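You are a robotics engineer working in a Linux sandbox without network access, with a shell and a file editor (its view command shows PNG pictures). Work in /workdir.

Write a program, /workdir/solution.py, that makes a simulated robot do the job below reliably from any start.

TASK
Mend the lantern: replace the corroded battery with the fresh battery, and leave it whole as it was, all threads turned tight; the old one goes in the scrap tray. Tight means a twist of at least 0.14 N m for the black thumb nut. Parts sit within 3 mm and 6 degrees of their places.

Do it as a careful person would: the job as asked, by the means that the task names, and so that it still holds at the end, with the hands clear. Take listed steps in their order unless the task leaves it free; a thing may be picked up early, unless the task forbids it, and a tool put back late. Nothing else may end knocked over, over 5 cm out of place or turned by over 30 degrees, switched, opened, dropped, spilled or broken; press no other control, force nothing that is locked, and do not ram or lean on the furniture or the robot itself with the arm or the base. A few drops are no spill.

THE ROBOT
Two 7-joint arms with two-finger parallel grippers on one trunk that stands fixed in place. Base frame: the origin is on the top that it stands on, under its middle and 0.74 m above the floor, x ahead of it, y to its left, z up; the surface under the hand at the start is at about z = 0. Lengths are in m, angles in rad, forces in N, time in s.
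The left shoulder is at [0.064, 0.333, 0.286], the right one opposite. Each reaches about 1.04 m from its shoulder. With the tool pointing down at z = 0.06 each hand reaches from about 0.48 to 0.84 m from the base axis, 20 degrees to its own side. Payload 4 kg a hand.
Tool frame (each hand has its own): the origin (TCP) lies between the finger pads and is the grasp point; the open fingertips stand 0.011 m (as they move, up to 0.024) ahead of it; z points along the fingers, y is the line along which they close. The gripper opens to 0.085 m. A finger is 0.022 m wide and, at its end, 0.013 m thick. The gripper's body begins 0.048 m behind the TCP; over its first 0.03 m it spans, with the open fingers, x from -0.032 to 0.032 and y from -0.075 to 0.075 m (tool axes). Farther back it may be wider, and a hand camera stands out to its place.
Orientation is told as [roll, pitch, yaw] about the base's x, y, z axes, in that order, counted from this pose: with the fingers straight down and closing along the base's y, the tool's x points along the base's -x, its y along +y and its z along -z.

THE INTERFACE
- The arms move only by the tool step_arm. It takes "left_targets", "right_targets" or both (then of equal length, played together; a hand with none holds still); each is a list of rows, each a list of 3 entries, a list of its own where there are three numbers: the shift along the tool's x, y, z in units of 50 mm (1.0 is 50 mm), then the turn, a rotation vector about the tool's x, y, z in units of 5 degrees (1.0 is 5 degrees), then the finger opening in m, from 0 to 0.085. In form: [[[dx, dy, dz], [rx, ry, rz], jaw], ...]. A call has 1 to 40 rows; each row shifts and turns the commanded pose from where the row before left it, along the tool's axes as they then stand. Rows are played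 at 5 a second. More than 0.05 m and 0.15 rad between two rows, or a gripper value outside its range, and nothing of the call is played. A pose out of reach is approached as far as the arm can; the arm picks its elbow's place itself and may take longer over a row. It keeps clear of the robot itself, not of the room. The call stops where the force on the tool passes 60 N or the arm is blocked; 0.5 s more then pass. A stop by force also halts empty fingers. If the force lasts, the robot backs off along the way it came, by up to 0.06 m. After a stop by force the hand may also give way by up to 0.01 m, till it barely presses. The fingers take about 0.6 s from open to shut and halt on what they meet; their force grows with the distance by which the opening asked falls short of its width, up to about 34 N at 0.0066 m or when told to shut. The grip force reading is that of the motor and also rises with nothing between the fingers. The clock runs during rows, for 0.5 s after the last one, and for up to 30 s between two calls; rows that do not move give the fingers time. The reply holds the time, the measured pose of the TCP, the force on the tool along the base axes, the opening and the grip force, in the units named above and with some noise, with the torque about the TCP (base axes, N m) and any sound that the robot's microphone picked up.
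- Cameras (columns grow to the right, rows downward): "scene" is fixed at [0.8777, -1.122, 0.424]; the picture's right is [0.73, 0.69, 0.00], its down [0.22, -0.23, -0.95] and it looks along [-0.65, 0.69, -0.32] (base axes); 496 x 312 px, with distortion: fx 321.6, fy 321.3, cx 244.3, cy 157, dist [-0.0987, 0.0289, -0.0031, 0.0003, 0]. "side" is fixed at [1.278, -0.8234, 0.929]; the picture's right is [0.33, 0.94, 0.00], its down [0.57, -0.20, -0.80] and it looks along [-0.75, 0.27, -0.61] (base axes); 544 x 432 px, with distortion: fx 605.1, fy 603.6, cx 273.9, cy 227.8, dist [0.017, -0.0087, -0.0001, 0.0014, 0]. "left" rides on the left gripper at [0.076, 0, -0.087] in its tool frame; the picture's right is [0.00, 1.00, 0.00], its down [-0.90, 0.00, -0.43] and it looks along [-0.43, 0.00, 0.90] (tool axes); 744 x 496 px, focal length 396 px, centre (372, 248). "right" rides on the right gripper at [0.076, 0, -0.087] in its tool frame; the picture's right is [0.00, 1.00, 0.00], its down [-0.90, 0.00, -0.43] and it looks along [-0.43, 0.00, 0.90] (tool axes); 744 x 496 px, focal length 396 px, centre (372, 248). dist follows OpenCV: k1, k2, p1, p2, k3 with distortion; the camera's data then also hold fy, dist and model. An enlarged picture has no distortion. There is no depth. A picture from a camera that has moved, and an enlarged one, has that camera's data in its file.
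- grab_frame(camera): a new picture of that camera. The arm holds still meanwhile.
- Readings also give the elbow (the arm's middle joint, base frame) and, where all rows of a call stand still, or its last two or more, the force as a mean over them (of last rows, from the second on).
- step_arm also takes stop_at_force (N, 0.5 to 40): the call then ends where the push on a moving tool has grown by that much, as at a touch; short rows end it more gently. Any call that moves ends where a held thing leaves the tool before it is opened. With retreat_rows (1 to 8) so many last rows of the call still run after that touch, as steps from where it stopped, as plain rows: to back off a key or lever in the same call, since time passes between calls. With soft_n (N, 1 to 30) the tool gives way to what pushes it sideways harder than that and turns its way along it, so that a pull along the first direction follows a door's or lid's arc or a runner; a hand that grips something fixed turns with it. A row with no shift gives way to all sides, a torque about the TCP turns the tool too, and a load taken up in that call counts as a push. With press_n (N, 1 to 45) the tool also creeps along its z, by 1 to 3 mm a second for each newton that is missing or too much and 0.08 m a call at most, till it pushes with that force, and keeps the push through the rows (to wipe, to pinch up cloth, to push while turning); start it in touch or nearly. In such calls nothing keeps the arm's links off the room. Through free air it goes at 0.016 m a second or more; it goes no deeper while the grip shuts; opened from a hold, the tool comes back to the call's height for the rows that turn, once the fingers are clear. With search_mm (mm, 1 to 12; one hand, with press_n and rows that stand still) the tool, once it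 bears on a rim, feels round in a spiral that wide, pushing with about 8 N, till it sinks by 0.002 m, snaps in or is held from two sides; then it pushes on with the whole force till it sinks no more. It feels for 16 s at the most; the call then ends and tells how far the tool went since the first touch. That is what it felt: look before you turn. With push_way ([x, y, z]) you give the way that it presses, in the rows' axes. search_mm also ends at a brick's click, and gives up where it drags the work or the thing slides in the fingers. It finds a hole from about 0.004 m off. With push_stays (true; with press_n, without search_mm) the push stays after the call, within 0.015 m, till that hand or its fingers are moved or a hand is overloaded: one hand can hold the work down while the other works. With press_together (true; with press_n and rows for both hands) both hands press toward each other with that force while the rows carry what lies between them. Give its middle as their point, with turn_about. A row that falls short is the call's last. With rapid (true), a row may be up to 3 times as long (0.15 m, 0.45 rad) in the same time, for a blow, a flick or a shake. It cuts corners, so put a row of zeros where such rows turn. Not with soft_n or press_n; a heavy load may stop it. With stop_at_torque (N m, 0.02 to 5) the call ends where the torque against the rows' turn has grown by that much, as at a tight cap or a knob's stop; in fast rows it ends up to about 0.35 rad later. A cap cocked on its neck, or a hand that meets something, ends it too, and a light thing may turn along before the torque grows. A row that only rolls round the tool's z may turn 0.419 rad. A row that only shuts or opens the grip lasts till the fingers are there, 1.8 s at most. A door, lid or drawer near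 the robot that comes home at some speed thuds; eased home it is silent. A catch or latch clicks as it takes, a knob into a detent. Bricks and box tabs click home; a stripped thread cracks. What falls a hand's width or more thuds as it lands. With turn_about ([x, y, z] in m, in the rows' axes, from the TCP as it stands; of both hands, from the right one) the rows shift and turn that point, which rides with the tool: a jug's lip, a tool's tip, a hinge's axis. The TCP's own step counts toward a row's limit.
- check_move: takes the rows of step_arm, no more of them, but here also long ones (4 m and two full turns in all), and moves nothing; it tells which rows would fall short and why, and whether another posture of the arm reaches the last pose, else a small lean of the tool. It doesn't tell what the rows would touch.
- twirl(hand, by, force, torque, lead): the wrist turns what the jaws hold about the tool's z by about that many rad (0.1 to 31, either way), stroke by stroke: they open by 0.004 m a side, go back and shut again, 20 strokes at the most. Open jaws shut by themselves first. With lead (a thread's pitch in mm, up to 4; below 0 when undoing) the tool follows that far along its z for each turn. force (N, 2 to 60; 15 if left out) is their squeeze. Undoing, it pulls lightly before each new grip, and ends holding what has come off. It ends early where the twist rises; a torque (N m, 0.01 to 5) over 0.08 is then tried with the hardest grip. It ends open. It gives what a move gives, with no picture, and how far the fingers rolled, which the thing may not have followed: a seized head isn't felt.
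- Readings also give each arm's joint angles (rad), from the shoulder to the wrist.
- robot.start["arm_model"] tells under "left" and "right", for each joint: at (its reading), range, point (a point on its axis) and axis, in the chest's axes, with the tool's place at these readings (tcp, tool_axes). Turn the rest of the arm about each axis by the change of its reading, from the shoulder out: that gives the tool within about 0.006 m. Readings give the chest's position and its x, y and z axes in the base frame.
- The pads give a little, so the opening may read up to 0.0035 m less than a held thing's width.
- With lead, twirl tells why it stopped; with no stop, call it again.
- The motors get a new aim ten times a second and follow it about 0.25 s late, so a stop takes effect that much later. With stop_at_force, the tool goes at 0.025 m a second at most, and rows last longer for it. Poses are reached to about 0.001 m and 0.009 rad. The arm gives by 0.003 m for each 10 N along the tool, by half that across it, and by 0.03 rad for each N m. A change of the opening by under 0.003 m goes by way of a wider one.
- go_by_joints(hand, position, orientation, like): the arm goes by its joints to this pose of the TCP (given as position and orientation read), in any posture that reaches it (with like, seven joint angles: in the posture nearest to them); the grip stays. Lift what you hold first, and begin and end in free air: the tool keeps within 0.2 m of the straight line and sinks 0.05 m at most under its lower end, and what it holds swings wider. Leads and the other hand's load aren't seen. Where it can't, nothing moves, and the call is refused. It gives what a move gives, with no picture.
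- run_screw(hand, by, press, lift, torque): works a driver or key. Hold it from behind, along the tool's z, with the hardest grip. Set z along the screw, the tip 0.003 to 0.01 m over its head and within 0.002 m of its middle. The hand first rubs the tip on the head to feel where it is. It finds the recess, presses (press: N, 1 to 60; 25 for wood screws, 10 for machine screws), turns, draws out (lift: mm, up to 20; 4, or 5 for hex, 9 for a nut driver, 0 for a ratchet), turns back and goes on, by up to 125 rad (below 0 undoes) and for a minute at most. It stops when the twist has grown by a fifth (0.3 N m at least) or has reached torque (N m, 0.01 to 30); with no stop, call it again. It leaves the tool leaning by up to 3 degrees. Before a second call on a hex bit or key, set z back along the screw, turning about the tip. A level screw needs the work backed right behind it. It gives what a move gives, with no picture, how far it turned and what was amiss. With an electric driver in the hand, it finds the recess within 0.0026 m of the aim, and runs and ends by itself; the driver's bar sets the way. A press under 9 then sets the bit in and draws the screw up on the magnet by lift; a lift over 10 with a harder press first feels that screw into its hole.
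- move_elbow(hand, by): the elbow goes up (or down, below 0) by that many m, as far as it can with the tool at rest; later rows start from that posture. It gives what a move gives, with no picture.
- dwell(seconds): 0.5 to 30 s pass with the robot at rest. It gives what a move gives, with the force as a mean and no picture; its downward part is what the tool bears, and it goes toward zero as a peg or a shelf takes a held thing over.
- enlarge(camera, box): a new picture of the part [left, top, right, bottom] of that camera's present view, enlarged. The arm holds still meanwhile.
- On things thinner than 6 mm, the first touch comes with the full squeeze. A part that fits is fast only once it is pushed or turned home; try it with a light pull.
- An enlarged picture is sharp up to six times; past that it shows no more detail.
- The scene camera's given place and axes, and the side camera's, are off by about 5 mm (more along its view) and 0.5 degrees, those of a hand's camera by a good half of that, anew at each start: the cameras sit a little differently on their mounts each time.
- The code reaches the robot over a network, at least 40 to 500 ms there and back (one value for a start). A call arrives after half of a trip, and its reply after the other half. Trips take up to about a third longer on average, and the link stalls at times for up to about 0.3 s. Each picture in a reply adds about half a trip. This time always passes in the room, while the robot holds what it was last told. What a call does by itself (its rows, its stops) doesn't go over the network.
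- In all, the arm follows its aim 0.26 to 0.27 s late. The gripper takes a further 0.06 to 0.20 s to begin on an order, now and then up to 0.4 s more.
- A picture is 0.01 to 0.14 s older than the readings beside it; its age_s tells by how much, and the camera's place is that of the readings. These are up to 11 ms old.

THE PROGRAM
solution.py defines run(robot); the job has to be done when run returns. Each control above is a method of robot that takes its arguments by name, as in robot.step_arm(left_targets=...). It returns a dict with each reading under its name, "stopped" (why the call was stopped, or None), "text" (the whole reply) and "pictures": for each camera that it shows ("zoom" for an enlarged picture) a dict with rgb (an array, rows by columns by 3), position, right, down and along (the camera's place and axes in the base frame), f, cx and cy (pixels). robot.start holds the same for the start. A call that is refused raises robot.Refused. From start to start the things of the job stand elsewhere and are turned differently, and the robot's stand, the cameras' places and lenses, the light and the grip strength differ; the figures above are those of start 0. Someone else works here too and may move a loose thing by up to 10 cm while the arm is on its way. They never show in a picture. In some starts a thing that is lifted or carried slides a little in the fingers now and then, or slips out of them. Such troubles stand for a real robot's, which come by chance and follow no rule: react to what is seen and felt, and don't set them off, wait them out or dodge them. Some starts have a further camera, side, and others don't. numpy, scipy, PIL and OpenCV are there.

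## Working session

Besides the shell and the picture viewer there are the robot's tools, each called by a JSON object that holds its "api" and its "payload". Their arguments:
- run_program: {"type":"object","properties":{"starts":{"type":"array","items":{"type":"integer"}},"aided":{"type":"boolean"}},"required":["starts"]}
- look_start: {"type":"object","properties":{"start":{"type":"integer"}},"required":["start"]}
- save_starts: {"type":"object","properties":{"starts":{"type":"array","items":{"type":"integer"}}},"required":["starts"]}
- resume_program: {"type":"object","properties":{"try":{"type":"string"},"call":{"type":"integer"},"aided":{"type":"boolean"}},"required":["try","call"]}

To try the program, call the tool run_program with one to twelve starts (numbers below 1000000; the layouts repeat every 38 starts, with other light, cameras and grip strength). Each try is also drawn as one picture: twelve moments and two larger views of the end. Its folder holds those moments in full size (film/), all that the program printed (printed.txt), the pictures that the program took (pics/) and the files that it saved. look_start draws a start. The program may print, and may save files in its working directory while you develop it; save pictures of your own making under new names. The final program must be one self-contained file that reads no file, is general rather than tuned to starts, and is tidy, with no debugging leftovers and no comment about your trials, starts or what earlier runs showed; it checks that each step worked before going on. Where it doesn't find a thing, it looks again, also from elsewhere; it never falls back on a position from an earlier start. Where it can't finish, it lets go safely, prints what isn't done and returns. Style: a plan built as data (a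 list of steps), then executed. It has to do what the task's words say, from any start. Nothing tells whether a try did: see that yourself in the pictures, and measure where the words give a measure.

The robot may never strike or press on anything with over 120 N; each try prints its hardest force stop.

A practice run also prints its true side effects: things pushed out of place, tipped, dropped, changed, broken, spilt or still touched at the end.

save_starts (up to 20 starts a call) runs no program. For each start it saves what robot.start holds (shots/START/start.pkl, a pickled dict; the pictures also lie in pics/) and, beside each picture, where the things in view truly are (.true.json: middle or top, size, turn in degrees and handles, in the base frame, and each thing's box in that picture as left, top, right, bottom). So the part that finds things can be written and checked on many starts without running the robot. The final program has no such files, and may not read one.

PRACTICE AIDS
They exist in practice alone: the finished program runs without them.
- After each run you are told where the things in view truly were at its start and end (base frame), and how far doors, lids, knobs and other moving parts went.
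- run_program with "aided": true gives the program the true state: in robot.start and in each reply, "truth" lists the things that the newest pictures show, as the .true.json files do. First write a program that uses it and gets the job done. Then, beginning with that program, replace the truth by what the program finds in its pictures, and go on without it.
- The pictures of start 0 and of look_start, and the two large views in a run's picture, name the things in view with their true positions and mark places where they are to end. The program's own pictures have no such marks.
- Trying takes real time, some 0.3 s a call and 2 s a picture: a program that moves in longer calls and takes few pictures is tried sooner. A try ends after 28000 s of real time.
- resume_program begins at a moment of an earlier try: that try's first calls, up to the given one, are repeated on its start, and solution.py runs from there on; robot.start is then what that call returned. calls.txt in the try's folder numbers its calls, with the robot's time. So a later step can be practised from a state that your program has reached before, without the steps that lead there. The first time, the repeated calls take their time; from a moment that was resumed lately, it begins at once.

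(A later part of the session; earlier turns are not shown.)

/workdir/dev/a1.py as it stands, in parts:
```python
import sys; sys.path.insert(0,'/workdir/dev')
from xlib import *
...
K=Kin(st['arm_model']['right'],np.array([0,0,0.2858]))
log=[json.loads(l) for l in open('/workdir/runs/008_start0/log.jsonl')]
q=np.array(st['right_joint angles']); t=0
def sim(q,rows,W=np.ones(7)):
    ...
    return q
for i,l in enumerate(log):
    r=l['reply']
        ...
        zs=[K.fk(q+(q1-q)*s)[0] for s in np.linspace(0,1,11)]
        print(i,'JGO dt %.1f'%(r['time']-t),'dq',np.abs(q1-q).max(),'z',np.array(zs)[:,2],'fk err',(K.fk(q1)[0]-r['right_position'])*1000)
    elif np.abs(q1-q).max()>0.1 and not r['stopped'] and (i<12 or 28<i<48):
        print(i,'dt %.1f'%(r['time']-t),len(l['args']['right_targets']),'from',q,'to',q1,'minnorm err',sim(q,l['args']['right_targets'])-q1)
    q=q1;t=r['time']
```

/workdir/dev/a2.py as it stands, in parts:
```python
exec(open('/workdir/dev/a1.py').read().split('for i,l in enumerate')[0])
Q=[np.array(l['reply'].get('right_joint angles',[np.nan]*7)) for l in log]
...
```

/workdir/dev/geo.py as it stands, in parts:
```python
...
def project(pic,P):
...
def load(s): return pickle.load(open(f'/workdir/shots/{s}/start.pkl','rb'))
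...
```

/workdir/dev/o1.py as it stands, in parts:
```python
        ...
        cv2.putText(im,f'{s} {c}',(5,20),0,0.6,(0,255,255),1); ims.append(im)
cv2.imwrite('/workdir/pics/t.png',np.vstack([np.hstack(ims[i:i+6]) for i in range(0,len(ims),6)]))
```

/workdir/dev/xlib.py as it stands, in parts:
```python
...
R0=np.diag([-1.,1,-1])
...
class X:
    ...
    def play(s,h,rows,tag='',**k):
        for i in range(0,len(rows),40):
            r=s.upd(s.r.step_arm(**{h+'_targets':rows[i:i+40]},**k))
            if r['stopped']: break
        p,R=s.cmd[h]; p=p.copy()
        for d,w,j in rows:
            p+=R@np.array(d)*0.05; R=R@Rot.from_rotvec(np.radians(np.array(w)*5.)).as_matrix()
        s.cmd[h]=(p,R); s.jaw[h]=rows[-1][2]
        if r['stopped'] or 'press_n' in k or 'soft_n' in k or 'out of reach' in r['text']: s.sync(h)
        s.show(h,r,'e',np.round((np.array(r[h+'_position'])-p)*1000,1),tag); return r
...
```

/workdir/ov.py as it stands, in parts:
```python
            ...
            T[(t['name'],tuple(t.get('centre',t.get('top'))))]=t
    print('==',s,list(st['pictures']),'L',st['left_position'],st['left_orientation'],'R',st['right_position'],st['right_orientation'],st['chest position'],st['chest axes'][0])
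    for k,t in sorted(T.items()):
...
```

```bash
cd /workdir; cat > dev/a3.py <<'E'
exec(open('/workdir/dev/a1.py').read().split('for i,l in enumerate')[0].replace('008_start0','010_start0'))
Q=[np.array(l['reply'].get('right_joint angles',[np.nan]*7)) for l in log]
for i,l in enumerate(log):
    if l['call']=='step_arm' and len(l['args']['right_targets'])>5:
        print(i,len(l['args']['right_targets']),'dt %.1f'%(l['reply']['time']-log[i-1]['reply']['time']),Q[i-1][:3],Q[i],'| err q3 for W:',[round(float((sim(Q[i-1],l['args']['right_targets'],np.array([1,1,1,1,w,w,w]))-Q[i])[2]),2) for w in (1,.5,.25)])
E
python3 dev/a3.py; cat > dev/h1.py <<'E'
import sys; sys.path.insert(0,'/workdir/dev')
from xlib import *; from geo import project
ims=[]
for i in range(3):
    d=pickle.load(open('/workdir/runs/010_start0/snap_hand%d.pkl'%i,'rb')); s=d['state']
    p=np.array(s['right_position']); R=Rot.from_euler('xyz',s['right_orientation']).as_matrix()@R0
    a,b=np.meshgrid(np.arange(-0.13,0.13,0.0004),np.arange(-0.26,0.04,0.0004))
    ax=R[:,1] if i==1 else R[:,0]
    uv=project(d['pic'],p+a[...,None]*ax+b[...,None]*R[:,2]).astype(np.float32)
    im=cv2.remap(d['pic']['rgb'],uv[...,0],uv[...,1],cv2.INTER_CUBIC)[...,::-1]
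    im=(255*(im/255.)**0.6).astype(np.uint8).copy()
    for g in np.arange(-0.12,0.13,0.02):
        u=int((g+0.13)/0.0004); im[::4,u]=(0,255,255); cv2.putText(im,'%d'%round(g*1000),(u-12,12),0,0.4,(0,0,255),1)
    for g in np.arange(-0.24,0.04,0.02):
        v=int((g+0.26)/0.0004); im[v,::4]=(0,255,255); cv2.putText(im,'%d'%round(g*1000),(0,v),0,0.4,(0,0,255),1)
    ims.append(im)
cv2.imwrite('/workdir/pics/t.png',np.hstack(ims))
E
python3 dev/h1.py
```

```text
10 10 dt 4.8 [-0.571 -0.033  0.028] [-0.435 -0.038  0.164  2.059  0.009  1.119  1.998] | err q3 for W: [-0.03, 0.08, 0.35]
11 10 dt 4.8 [-0.435 -0.038  0.164] [-0.513 -0.031  0.094  2.056  0.002  1.115 -1.993] | err q3 for W: [-0.04, -0.14, -0.31]
13 16 dt 4.8 [-0.511 -0.035  0.091] [-0.374 -0.04   0.225  2.059  0.007  1.117  1.997] | err q3 for W: [-0.03, 0.1, 0.41]
14 16 dt 4.9 [-0.374 -0.04   0.225] [-0.466 -0.04   0.134  2.059  0.005  1.115 -2.005] | err q3 for W: [-0.02, -0.12, -0.31]
16 29 dt 6.6 [-0.466 -0.038  0.134] [-0.332 -0.044  0.264  2.063  0.012  1.117  1.993] | err q3 for W: [-0.01, 0.13, 0.51]
17 29 dt 6.5 [-0.332 -0.044  0.264] [-0.438 -0.037  0.164  2.058  0.005  1.119 -2.002] | err q3 for W: [-0.02, -0.14, -0.33]
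19 10 dt 4.1 [-0.539  0.178  0.077] [-1.527  0.831 -1.737  1.796  0.815  1.539  1.084] | err q3 for W: [1.29, 0.64, -0.03]
20 10 dt 3.8 [-1.527  0.831 -1.737] [ 0.26   0.258  1.072  1.85  -0.241  1.175 -1.71 ] | err q3 for W: [-1.79, -1.41, -0.91]
22 16 dt 4.2 [-0.55   0.176  0.063] [-1.56   0.702 -1.609  1.792  0.707  1.424  1.218] | err q3 for W: [1.15, 0.49, -0.17]
23 16 dt 4.0 [-1.56   0.702 -1.609] [-0.096  0.183  0.606  1.84  -0.117  1.148 -1.859] | err q3 for W: [-1.22, -0.83, -0.29]
25 29 dt 6.5 [-0.543  0.178  0.077] [-1.009  0.213 -0.489  1.808  0.106  1.148  1.887] | err q3 for W: [0.04, -0.62, -1.29]
26 29 dt 6.6 [-1.009  0.213 -0.489] [-0.557  0.175  0.059  1.824 -0.014  1.141 -1.981] | err q3 for W: [-0.01, 0.44, 1.42]
28 10 dt 4.4 [-0.574  0.611  0.059] [-1.094  0.883 -1.21   1.133  0.808  1.59   1.485] | err q3 for W: [0.35, -0.05, -0.32]
29 10 dt 3.9 [-1.094  0.883 -1.21 ] [-0.091  0.791  1.131  1.176 -0.7    1.564 -1.524] | err q3 for W: [-1.45, -1.01, -0.54]
31 16 dt 4.5 [-0.576  0.613  0.049] [-1.007  0.766 -0.894  1.129  0.572  1.484  1.621] | err q3 for W: [0.03, -0.37, -0.64]
32 16 dt 4.4 [-1.007  0.766 -0.894] [-0.19   0.698  0.836  1.176 -0.501  1.468 -1.649] | err q3 for W: [-0.81, -0.34, 0.14]
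34 29 dt 6.6 [-0.569  0.613  0.063] [-1.004  0.754 -0.869  1.143  0.555  1.468  1.628] | err q3 for W: [0.02, -0.38, -0.65]
35 29 dt 6.5 [-1.004  0.754 -0.869] [-0.578  0.611  0.049  1.159 -0.026  1.37  -1.977] | err q3 for W: [0.0, 0.48, 0.96]
```

View /workdir/pics/t.png

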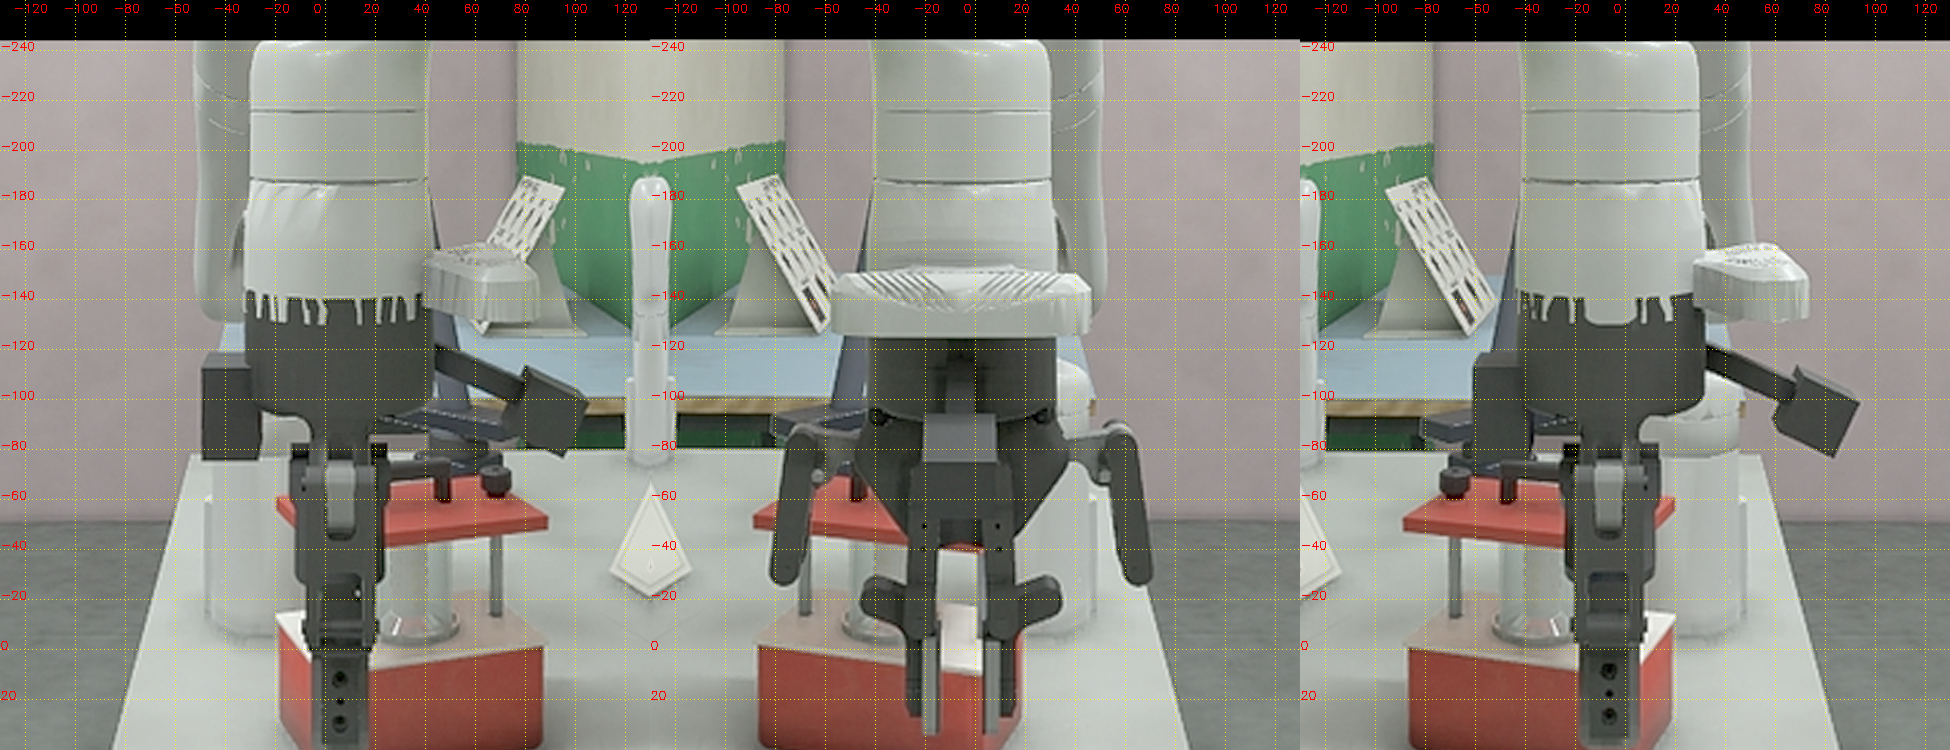

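```bash
cd /workdir; ls; ls dev runs; cat dev/xlib.py; cat dev/geo.py
```

```text
dev
lay.py
mont.py
ov.py
ov.txt
pics
runs
shots
solution.py
start0
tile.py
dev:
a1.py
a2.py
a3.py
geo.py
h1.py
o1.py
x1.py
x2.py
x3.py
x4.py
x5.py
x6.py
xlib.py

runs:
003_start17
004_start17
005_start0
006_start0
007_start0
007_start38
008_start0
009_start0
010_start0
import numpy as np, cv2, time, pickle, json
from scipy.spatial.transform import Rotation as Rot
R0=np.diag([-1.,1,-1])
def Rz(a): return Rot.from_euler('z',a).as_matrix()
def down(yaw): return Rz(yaw)@R0
def rotm(v): return Rot.from_rotvec(v).as_matrix()
class Kin:
    def __init__(s,m,chest):
        s.q0=np.array(m['at']); s.pt=np.array(m['point'])+chest; s.ax=np.array(m['axis']); s.ax/=np.linalg.norm(s.ax,axis=1)[:,None]
        s.tcp=np.array(m['tcp'])+chest; s.R=np.array(m['tool_axes']).T; s.lim=np.array(m['range'])
    def fk(s,q):
        R=np.eye(3);t=np.zeros(3);P=[];A=[]
        for i in range(7):
            P.append(R@s.pt[i]+t);A.append(R@s.ax[i])
            Ri=rotm(s.ax[i]*(q[i]-s.q0[i])); t=t+R@(s.pt[i]-Ri@s.pt[i]); R=R@Ri
        return R@s.tcp+t,R@s.R,np.array(P),np.array(A)
    def ik(s,p,R,q):
        q=np.array(q,float)
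        for it in range(60):
            pp,RR,P,A=s.fk(q)
            e=np.r_[p-pp,Rot.from_matrix(R@RR.T).as_rotvec()]
            if np.abs(e).max()<1e-5: break
            J=np.vstack([np.cross(A,pp-P).T,A.T]); J[:,2]=0
            d=J.T@np.linalg.solve(J@J.T+1e-6*np.eye(6),e); q+=d*min(1,0.4/np.abs(d).max())
        return q
class Rec:
    def __init__(s,r): s._r=r; s.start=r.start; s.Refused=r.Refused
    def __getattr__(s,n):
        def f(**k):
            t0=time.time(); r=getattr(s._r,n)(**k)
            open('log.jsonl','a').write(json.dumps(dict(call=n,args=k,real=time.time()-t0,reply={a:b for a,b in r.items() if a!='pictures'}),default=lambda o:np.asarray(o).tolist())+'\n')
            return r
        return f
def still(jaw,n=1): return [[[0,0,0],[0,0,0],jaw]]*n
def up(d,jaw): return [[[0,0,-d/0.05],[0,0,0],jaw]]
def roll(a,dz,jaw):
    n=int(np.ceil(abs(a)/0.41))
    return [[[0,0,-dz/n/0.05],[0,0,-np.degrees(a/n)/5],jaw]]*n
class X:
    def __init__(s,robot,model=None):
        s.r=Rec(robot); s.last=dict(robot.start)
        if 'right_position' not in s.last: s.last.update(robot.dwell(seconds=0.5))
        s.jaw={h:min(s.last[h+'_grip_width'],0.085) for h in('left','right')}
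        s.cmd={h:s.pose(h) for h in s.jaw}
        m=robot.start.get('arm_model') or pickle.load(open('/workdir/shots/0/start.pkl','rb'))['arm_model']
        s.kin={h:Kin(m[h],np.array(s.last['chest position'])) for h in s.jaw}
    def upd(s,r):
        s.last.update({k:v for k,v in r.items()}); return r
    def pose(s,h):
        return np.array(s.last[h+'_position']),Rot.from_euler('xyz',s.last[h+'_orientation']).as_matrix()@R0
    def q(s,h): return np.array(s.last[h+'_joint angles'])
    def sync(s,h): s.cmd[h]=s.pose(h)
    def rows(s,p,R,p1,R1,jaw,step=0.04,ang=0.14,rv=None):
        if rv is None: rv=Rot.from_matrix(R.T@R1).as_rotvec()
        n=max(1,int(np.ceil(np.linalg.norm(p1-p)/step)),int(np.ceil(np.linalg.norm(rv)/ang)))
        out=[];d=(p1-p)/n;dR=Rot.from_rotvec(rv/n).as_matrix()
        for i in range(n):
            out.append([(R.T@d/0.05).tolist(),(np.degrees(rv/n)/5).tolist(),float(jaw)]);R=R@dR
        return out
    def play(s,h,rows,tag='',**k):
        for i in range(0,len(rows),40):
            r=s.upd(s.r.step_arm(**{h+'_targets':rows[i:i+40]},**k))
            if r['stopped']: break
        p,R=s.cmd[h]; p=p.copy()
        for d,w,j in rows:
            p+=R@np.array(d)*0.05; R=R@Rot.from_rotvec(np.radians(np.array(w)*5.)).as_matrix()
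        s.cmd[h]=(p,R); s.jaw[h]=rows[-1][2]
        if r['stopped'] or 'press_n' in k or 'soft_n' in k or 'out of reach' in r['text']: s.sync(h)
        s.show(h,r,'e',np.round((np.array(r[h+'_position'])-p)*1000,1),tag); return r
    def move(s,h,p1=None,yaw=None,R1=None,jaw=None,step=0.04,rv=None,hold=0,dz=None,z=None,tag='',**k):
        p,R=s.cmd[h]
        if jaw is not None: s.jaw[h]=jaw
        if p1 is None: p1=p.copy()
        p1=np.array(p1,float)
        if dz is not None: p1[2]+=dz
        if z is not None: p1[2]=z
        if R1 is None: R1=R if yaw is None else down(yaw)
        return s.play(h,s.rows(p,R,p1,R1,s.jaw[h],step,rv=rv)+still(s.jaw[h],hold),tag,**k)
    def fine(s,h,p1,R1,tol=0.0005,n=4):
        p1=np.array(p1,float)
        for i in range(n):
            p,R=s.pose(h); e=p1-p; w=Rot.from_matrix(R1@R.T).as_rotvec()
            if np.linalg.norm(e)<tol and np.linalg.norm(w)<0.006: break
            s.move(h,s.cmd[h][0]+e,R1=rotm(w)@s.cmd[h][1],hold=1,tag='fine from %s'%np.round(e*1000,1))
    def jgo(s,h,p,yaw):
        p=np.array(p,float); sg=1 if h=='right' else -1
        d=p[:2]-[0.06,-0.33*sg]; az=np.arctan2(d[1],d[0])
        q7=(yaw-az)%(2*np.pi)-np.pi
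        q=s.kin[h].ik(p,down(yaw),[sg*az,0.2,0,1.7,0,1.24,sg*q7])
        r=s.upd(s.r.go_by_joints(hand=h,position=p.tolist(),orientation=[0,0,float((yaw+np.pi)%(2*np.pi)-np.pi)],like=q.tolist()))
        s.cmd[h]=(p,down(yaw)); s.show(h,r,'e',np.round((np.array(r[h+'_position'])-p)*1000,1),'jgo',np.round(q,2)); return r
    def extra(s,r):
        return [l for l in r['text'].split('\n') if not l.startswith(('time','left_','right_','chest','right joints allow','left joints allow'))]
    def show(s,h,r,*a):
        f=lambda v,n:' '.join('%.*f'%(n,x) for x in v)
        print('t%.0f'%r['time'],'p',f(r[h+'_position'],4),'o',f(r[h+'_orientation'],3),'F',f(r[h+'_contact_force'],1),'T',f(r[h+'_wrist_torque'],2),'w',r[h+'_grip_width'],r[h+'_finger_force'],'q',f(r[h+'_joint angles'],1),*a,*s.extra(r))
    def grip(s,h,jaw): return s.play(h,still(jaw,2),'grip')
    def snap(s,h,tag='',box=None):
        if box is None: r=s.r.grab_frame(camera=h); p=r['pictures'][h]
        else: r=s.r.enlarge(camera=h,box=box); p=r['pictures']['zoom']
        if 'truth' in r: s.last['truth']=r['truth']
        pickle.dump(dict(tag=tag,cam=h,pic=p,state={k:v for k,v in s.last.items() if k not in('pictures','text')}),open('snap_%s.pkl'%tag,'wb'))
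        cv2.imwrite('s_%s.png'%tag,p['rgb'][...,::-1])
        return r
    def vpos(s,target,dist,yaw):
        R=down(yaw); cam=np.array(target)-dist*R@np.array([-0.431,0,0.9025])
        return cam-R@np.array([0.076,0,-0.087])
    def view(s,h,target,dist,yaw): return s.move(h,s.vpos(target,dist,yaw),yaw,hold=1)
    def truth(s,*names):
        for t in s.last.get('truth',[]):
            if not names or any(n in t['name'] for n in names): print('   TRUE',t['name'],t.get('centre',t.get('top')),t['size'],t['yaw'],t.get('tilt'),t.get('foot_top_z'),{k:v for k,v in t.items() if k not in('name','centre','top','size','yaw','tilt','foot_top_z')} or '')
    def thing(s,name): return [t for t in s.last['truth'] if name in t['name']]
    def put(s,h,p,z,jaw,yaw=None,lift=0.05):
        s.move(h,[p[0],p[1],s.cmd[h][0][2]],yaw)
        s.move(h,z=z+0.008)
        s.move(h,z=z-0.008,stop_at_force=3,step=0.002)
        s.grip(h,jaw); s.move(h,dz=lift)
import numpy as np, cv2, pickle, json, glob
def project(pic,P):
    d=np.asarray(P,float)-pic['position']
    z=d@pic['along']; zz=np.maximum(z,1e-3)
    x=d@pic['right']/zz; y=d@pic['down']/zz
    ok=z>0.02
    if 'dist' in pic:
        k1,k2,p1,p2,k3=pic['dist']; r2=x*x+y*y; ok&=r2<1.6
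        k=1+r2*(k1+r2*(k2+r2*k3))
        x,y=x*k+2*p1*x*y+p2*(r2+2*x*x),y*k+p1*(r2+2*y*y)+2*p2*x*y
    u=pic['f']*x+pic['cx']; v=pic.get('fy',pic['f'])*y+pic['cy']
    return np.stack([np.where(ok,u,-1e4),np.where(ok,v,-1e4)],-1)
def load(s): return pickle.load(open(f'/workdir/shots/{s}/start.pkl','rb'))
def truth(s):
    T={}
    for f in sorted(glob.glob(f'/workdir/shots/{s}/pics/*.true.json')):
        for t in json.load(open(f))['things']: T[t['name']]=t
    return T
def ortho(pic,z=0,ext=1.3,res=0.005):
    g=np.arange(ext,-ext,-res); X,Y=np.meshgrid(g,g,indexing='ij')
    uv=project(pic,np.stack([X,Y,np.full_like(X,z)],-1)).astype(np.float32)
    return cv2.remap(pic['rgb'],uv[...,0],uv[...,1],cv2.INTER_LINEAR)
```

```bash
cd /workdir; cat dev/x5.py; cat ov.txt | head -80; cat shots/0/pics/000_scene.true.json | head -100
```

```text
def weigh(x,h,tag):
    r=x.upd(x.r.dwell(seconds=2)); x.show(h,r,tag)
def run(robot):
    x=X(robot); h='right'; T0=time.time(); x.jaw[h]=0.018
    L=np.array([0.277,-0.411,0.152]); a=np.radians(-117); ex=np.array([np.cos(a),np.sin(a),0]); ey=np.array([-np.sin(a),np.cos(a),0])
    Y=a+np.pi; SB=[235,165,385,285]
    x.move(h,z=0.33)
    x.jgo(h,[0.38,-0.56,0.3],Y+1.57); x.put(h,[0.38,-0.56],0.023,0.04); x.move(h,z=0.3)
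    x.jgo(h,x.vpos(L,0.2,Y),Y); x.snap(h,'nonuts'); x.truth('body','hood')
    x.snap(h,'nonutz',[310,40,434,123])
    x.move(h,[L[0],L[1],0.22],jaw=0.04); x.move(h,z=0.183); x.fine(h,[L[0],L[1],0.183],down(Y),n=2)
    x.grip(h,0); x.move(h,dz=0.04,step=0.005,stop_at_force=15); weigh(x,h,'hood'); x.snap(h,'hoodup'); x.snap('side','hoodup_s',SB); x.snap('scene','hoodup_c',[225,110,305,210]); x.truth('hood','globe')
    x.move(h,z=0.28); x.put(h,[0.68,-0.44],0.183-0.137,0.04); x.snap(h,'hoodpark'); x.truth('hood'); x.move(h,z=0.28,jaw=0.085)
    x.view(h,L*[1,1,0]+[0,0,0.1],0.24,Y); x.snap(h,'globe0'); x.snap('side','globe_s',SB);x.snap('scene','globe_c',[225,130,305,210])
    x.view(h,L*[1,1,0]+[0,0,0.1],0.24,Y+1.57); x.snap(h,'globe1'); x.truth('globe','deck')
    x.move(h,[L[0],L[1],0.2],Y); x.move(h,z=0.135,step=0.02); x.fine(h,[L[0],L[1],0.135],down(Y),n=2)
    x.grip(h,0.052); x.move(h,dz=0.08,step=0.005,stop_at_force=15); weigh(x,h,'globe'); x.snap(h,'globeup'); x.truth('globe','deck')
    x.move(h,z=0.28); x.put(h,[0.64,-0.62],0.135-0.072,0.085,lift=0.1); x.snap(h,'globepark'); x.truth('globe'); x.move(h,z=0.28)
    x.view(h,L*[1,1,0]+[0,0,0.08],0.24,Y); x.snap(h,'deck0'); x.snap('side','deck_s',SB);x.snap('scene','deck_c',[225,130,305,210])
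    x.move(h,[L[0],L[1],0.2],Y,jaw=0.05); x.move(h,z=0.13,step=0.02); x.fine(h,[L[0],L[1],0.13],down(Y),n=2)
    x.grip(h,0.0); x.move(h,dz=0.11,step=0.005,stop_at_force=15); weigh(x,h,'deck'); x.snap(h,'deckup'); x.snap('scene','deckup_c',[225,110,305,210]); x.truth()
    x.move(h,z=0.28); x.put(h,[0.44,-0.39],0.13-0.068,0.05,lift=0.1); x.snap(h,'deckpark'); x.truth('deck'); x.move(h,z=0.28,jaw=0.085)
    for i,y in enumerate([Y,Y+1.57,Y+3.14]):
        x.jgo(h,x.vpos(L*[1,1,0]+[0,0,0.05],0.26,y),y); x.snap(h,'in%d'%i); x.snap(h,'inz%d'%i,[222,130,522,330])
    x.snap('side','in_s',SB);x.snap('scene','in_c',[225,130,305,210]); x.truth()
    print('end',time.time()-T0)
== 0 ['scene', 'right', 'left', 'side'] L [0.3717, -0.0584, 0.3503] [-0.002, 0.0, 0.0] R [0.4164, -0.5969, 0.3583] [0.0, 0.0, 0.0] [0.0, 0.0002, 0.2858] [1.0, -0.0002, 0.0]
    black thumb nut (0.248, -0.468, 0.161) [0.022, 0.022, 0.018] -118.0 [0.152, 0.17]
    black thumb nut (0.308, -0.356, 0.161) [0.022, 0.022, 0.018] -118.0 [0.152, 0.17]
    clear lantern globe (0.278, -0.412, 0.107) [0.058, 0.058, 0.07] -118.0 [0.072, 0.142]
    fresh battery (0.553, -0.535, 0.024) [0.105, 0.047, 0.047] 24.0 [0.0, 0.047]
    leaflet (0.443, -0.074, 0.133) [0.42, 0.193, 0.265] -29.0 [0.0, 0.265]
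    red lantern body (0.278, -0.412, 0.08) [0.156, 0.1, 0.159] -118.0 [0.0, 0.159]
    red lantern hood (0.278, -0.412, 0.159) [0.156, 0.1, 0.044] -118.0 [0.137, 0.181]
    scrap (0.467, -0.662, 0.004) [0.164, 0.124] -46.0 None
    scrap tray (0.467, -0.662, 0.016) [0.17, 0.13, 0.032] -46.0 [0.0, 0.032]
    white lamp deck (0.278, -0.412, 0.101) [0.156, 0.1, 0.066] -118.0 [0.068, 0.134]
== 1 ['scene', 'right', 'left', 'side'] L [0.3691, -0.0738, 0.3246] [0.0, 0.0, 0.0] R [0.3913, -0.4355, 0.3277] [0.0, -0.002, 0.0] [-0.0002, 0.0001, 0.2859] [1.0, -0.0002, 0.0]
    black thumb nut (0.209, -0.384, 0.161) [0.022, 0.022, 0.018] -59.0 [0.152, 0.17]
    black thumb nut (0.275, -0.493, 0.161) [0.022, 0.022, 0.018] -59.0 [0.152, 0.17]
    clear lantern globe (0.242, -0.438, 0.107) [0.058, 0.058, 0.07] -59.0 [0.072, 0.142]
    fresh battery (0.417, -0.39, 0.024) [0.105, 0.047, 0.047] 75.0 [0.0, 0.047]
    leaflet (0.459, -0.054, 0.133) [0.42, 0.193, 0.265] -56.0 [0.0, 0.265]
    red lantern body (0.242, -0.438, 0.08) [0.156, 0.1, 0.159] -59.0 [0.0, 0.159]
    red lantern hood (0.242, -0.438, 0.159) [0.156, 0.1, 0.044] -59.0 [0.137, 0.181]
    scrap (0.55, -0.607, 0.004) [0.164, 0.124] -37.0 None
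    scrap tray (0.55, -0.607, 0.016) [0.17, 0.13, 0.032] -37.0 [0.0, 0.032]
    white lamp deck (0.242, -0.438, 0.101) [0.156, 0.1, 0.066] -59.0 [0.068, 0.134]
== 2 ['scene', 'right', 'left', 'side'] L [0.5432, -0.0163, 0.3338] [0.0, 0.0, 0.0] R [0.3792, -0.4993, 0.3723] [0.0, 0.0, 0.0] [0.0, -0.0, 0.2861] [1.0, -0.0002, 0.0]
    black thumb nut (0.351, -0.234, 0.161) [0.022, 0.022, 0.018] -84.0 [0.152, 0.17]
    black thumb nut (0.365, -0.361, 0.161) [0.022, 0.022, 0.018] -84.0 [0.152, 0.17]
    clear lantern globe (0.358, -0.297, 0.107) [0.058, 0.058, 0.07] -84.0 [0.072, 0.142]
    fresh battery (0.195, -0.412, 0.024) [0.105, 0.047, 0.047] -47.0 [0.0, 0.047]
    leaflet (0.511, -0.096, 0.133) [0.42, 0.193, 0.265] -51.0 [0.0, 0.265]
    red lantern body (0.358, -0.297, 0.08) [0.156, 0.1, 0.159] -84.0 [0.0, 0.159]
    red lantern hood (0.358, -0.297, 0.159) [0.156, 0.1, 0.044] -84.0 [0.137, 0.181]
    scrap (0.504, -0.579, 0.004) [0.164, 0.124] -72.0 None
    scrap tray (0.504, -0.579, 0.016) [0.17, 0.13, 0.032] -72.0 [0.0, 0.032]
    white lamp deck (0.358, -0.297, 0.101) [0.156, 0.1, 0.066] -84.0 [0.068, 0.134]
== 3 ['scene', 'right', 'left', 'side'] L [0.3175, 0.4411, 0.425] [0.0, 0.0, 0.0] R [0.3763, 0.0043, 0.3349] [0.0, 0.0, 0.0] [-0.0001, 0.0002, 0.2857] [1.0, 0.0004, 0.0]
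    black thumb nut (0.331, 0.315, 0.161) [0.022, 0.022, 0.018] -137.0 [0.152, 0.17]
    black thumb nut (0.424, 0.403, 0.161) [0.022, 0.022, 0.018] -137.0 [0.152, 0.17]
    clear lantern globe (0.377, 0.359, 0.107) [0.058, 0.058, 0.07] -137.0 [0.072, 0.142]
    fresh battery (0.094, 0.076, 0.024) [0.105, 0.047, 0.047] -149.0 [0.0, 0.047]
    leaflet (0.513, 0.181, 0.133) [0.42, 0.193, 0.265] -152.0 [0.0, 0.265]
    red lantern body (0.377, 0.359, 0.08) [0.156, 0.1, 0.159] -137.0 [0.0, 0.159]
    red lantern hood (0.377, 0.359, 0.159) [0.156, 0.1, 0.044] -137.0 [0.137, 0.181]
    scrap (0.26, 0.466, 0.004) [0.164, 0.124] -119.0 None
    scrap tray (0.26, 0.466, 0.016) [0.17, 0.13, 0.032] -119.0 [0.0, 0.032]
    white lamp deck (0.377, 0.359, 0.101) [0.156, 0.1, 0.066] -137.0 [0.068, 0.134]
== 4 ['scene', 'right', 'left', 'side'] L [0.5434, -0.0021, 0.351] [0.0, 0.0, 0.0] R [0.3534, -0.4956, 0.3988] [0.0, -0.002, 0.0] [0.0002, 0.0, 0.2857] [1.0, -0.0002, 0.0]
    black thumb nut (0.247, -0.308, 0.161) [0.022, 0.022, 0.018] -76.0 [0.152, 0.17]
    black thumb nut (0.279, -0.432, 0.161) [0.022, 0.022, 0.018] -76.0 [0.152, 0.17]
    clear lantern globe (0.263, -0.37, 0.107) [0.058, 0.058, 0.07] -76.0 [0.072, 0.142]
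    fresh battery (0.56, -0.455, 0.024) [0.105, 0.047, 0.047] -49.0 [0.0, 0.047]
    leaflet (0.529, -0.125, 0.133) [0.42, 0.193, 0.265] -40.0 [0.0, 0.265]
    red lantern body (0.263, -0.37, 0.08) [0.156, 0.1, 0.159] -76.0 [0.0, 0.159]
    red lantern hood (0.263, -0.37, 0.159) [0.156, 0.1, 0.044] -76.0 [0.137, 0.181]
    scrap (0.423, -0.538, 0.004) [0.164, 0.124] -69.0 None
    scrap tray (0.423, -0.538, 0.016) [0.17, 0.13, 0.032] -69.0 [0.0, 0.032]
    white lamp deck (0.263, -0.37, 0.101) [0.156, 0.1, 0.066] -76.0 [0.068, 0.134]
== 5 ['scene', 'right', 'left', 'side'] L [0.5407, -0.0566, 0.303] [0.0, 0.0, 0.0] R [0.4432, -0.4664, 0.3891] [0.0, -0.002, 0.0] [-0.0, 0.0002, 0.2856] [1.0, 0.0, 0.0]
    black thumb nut (0.235, -0.478, 0.161) [0.022, 0.022, 0.018] -115.0 [0.152, 0.17]
    black thumb nut (0.288, -0.362, 0.161) [0.022, 0.022, 0.018] -115.0 [0.152, 0.17]
    clear lantern globe (0.261, -0.42, 0.107) [0.058, 0.058, 0.07] -115.0 [0.072, 0.142]
    fresh battery (0.48, -0.411, 0.024) [0.105, 0.047, 0.047] 67.0 [0.0, 0.047]
    leaflet (0.328, -0.13, 0.133) [0.42, 0.193, 0.265] -58.0 [0.0, 0.265]
    red lantern body (0.261, -0.42, 0.08) [0.156, 0.1, 0.159] -115.0 [0.0, 0.159]
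    red lantern hood (0.261, -0.42, 0.159) [0.156, 0.1, 0.044] -115.0 [0.137, 0.181]
    scrap (0.382, -0.595, 0.004) [0.164, 0.124] -77.0 None
    scrap tray (0.382, -0.595, 0.016) [0.17, 0.13, 0.032] -77.0 [0.0, 0.032]
    white lamp deck (0.261, -0.42, 0.101) [0.156, 0.1, 0.066] -115.0 [0.068, 0.134]
== 6 ['scene', 'right', 'left', 'side'] L [0.3688, -0.0741, 0.3646] [0.0, 0.0, 0.0] R [0.4451, -0.5618, 0.3362] [-0.002, -0.002, 0.0] [-0.0001, 0.0003, 0.2859] [1.0, -0.0002, 0.0]
    black thumb nut (0.199, -0.309, 0.161) [0.022, 0.022, 0.018] -92.0 [0.152, 0.17]
    black thumb nut (0.204, -0.181, 0.161) [0.022, 0.022, 0.018] -92.0 [0.152, 0.17]
    clear lantern globe (0.202, -0.245, 0.107) [0.058, 0.058, 0.07] -92.0 [0.072, 0.142]
    fresh battery (0.503, -0.393, 0.024) [0.105, 0.047, 0.047] -87.0 [0.0, 0.047]
    leaflet (0.373, -0.014, 0.133) [0.42, 0.193, 0.265] -51.0 [0.0, 0.265]
    red lantern body (0.202, -0.245, 0.08) [0.156, 0.1, 0.159] -92.0 [0.0, 0.159]
    red lantern hood (0.202, -0.245, 0.159) [0.156, 0.1, 0.044] -92.0 [0.137, 0.181]
    scrap (0.422, -0.572, 0.004) [0.164, 0.124] -68.0 None
    scrap tray (0.422, -0.572, 0.016) [0.17, 0.13, 0.032] -68.0 [0.0, 0.032]
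    white lamp deck (0.202, -0.245, 0.101) [0.156, 0.1, 0.066] -92.0 [0.068, 0.134]
== 7 ['scene', 'right', 'left', 'side'] L [0.4572, -0.0476, 0.3849] [0.0, 0.0, 0.0] R [0.3522, -0.5359, 0.3507] [0.0, 0.0, 0.0] [0.0001, -0.0001, 0.2859] [1.0, 0.0, 0.0]
    black thumb nut (0.256, -0.334, 0.161) [0.022, 0.022, 0.018] -96.0 [0.152, 0.17]
    black thumb nut (0.27, -0.206, 0.161) [0.022, 0.022, 0.018] -96.0 [0.152, 0.17]
{"time_s": 0.0, "things": [{"name": "red lantern body", "centre": [0.278, -0.412, 0.08], "size": [0.156, 0.1, 0.159], "yaw": -118.0, "tilt": 0, "foot_top_z": [0.0, 0.159], "box": [236, 153, 293, 203]}, {"name": "fresh battery", "centre": [0.553, -0.535, 0.024], "size": [0.105, 0.047, 0.047], "yaw": 24.0, "tilt": 0, "foot_top_z": [0.0, 0.047], "box": [296, 217, 345, 251]}, {"name": "white lamp deck", "centre": [0.278, -0.412, 0.101], "size": [0.156, 0.1, 0.066], "yaw": -118.0, "tilt": 0, "foot_top_z": [0.068, 0.134], "box": [235, 154, 294, 182]}, {"name": "clear lantern globe", "centre": [0.278, -0.412, 0.107], "size": [0.058, 0.058, 0.07], "yaw": -118.0, "tilt": 0, "foot_top_z": [0.072, 0.142], "box": [255, 154, 274, 174]}, {"name": "red lantern hood", "centre": [0.278, -0.412, 0.159], "size": [0.156, 0.1, 0.044], "yaw": -118.0, "tilt": 0, "foot_top_z": [0.137, 0.181], "box": [235, 136, 295, 157]}, {"name": "black thumb nut", "centre": [0.308, -0.356, 0.161], "size": [0.022, 0.022, 0.018], "yaw": -118.0, "tilt": 0, "foot_top_z": [0.152, 0.17], "box": [280, 138, 288, 146]}, {"name": "black thumb nut", "centre": [0.248, -0.468, 0.161], "size": [0.022, 0.022, 0.018], "yaw": -118.0, "tilt": 0, "foot_top_z": [0.152, 0.17], "box": [240, 141, 248, 149]}, {"name": "scrap", "top": [0.467, -0.662, 0.004], "size": [0.164, 0.124], "yaw": -46.0}, {"name": "leaflet", "centre":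 [0.443, -0.074, 0.133], "size": [0.42, 0.193, 0.265], "yaw": -29.0, "tilt": 0, "foot_top_z": [0.0, 0.265], "box": [308, 94, 433, 207]}, {"name": "scrap tray", "centre": [0.467, -0.662, 0.016], "size": [0.17, 0.13, 0.032], "yaw": -46.0, "tilt": 0, "foot_top_z": [0.0, 0.032], "box": [224, 220, 291, 275]}]}
```

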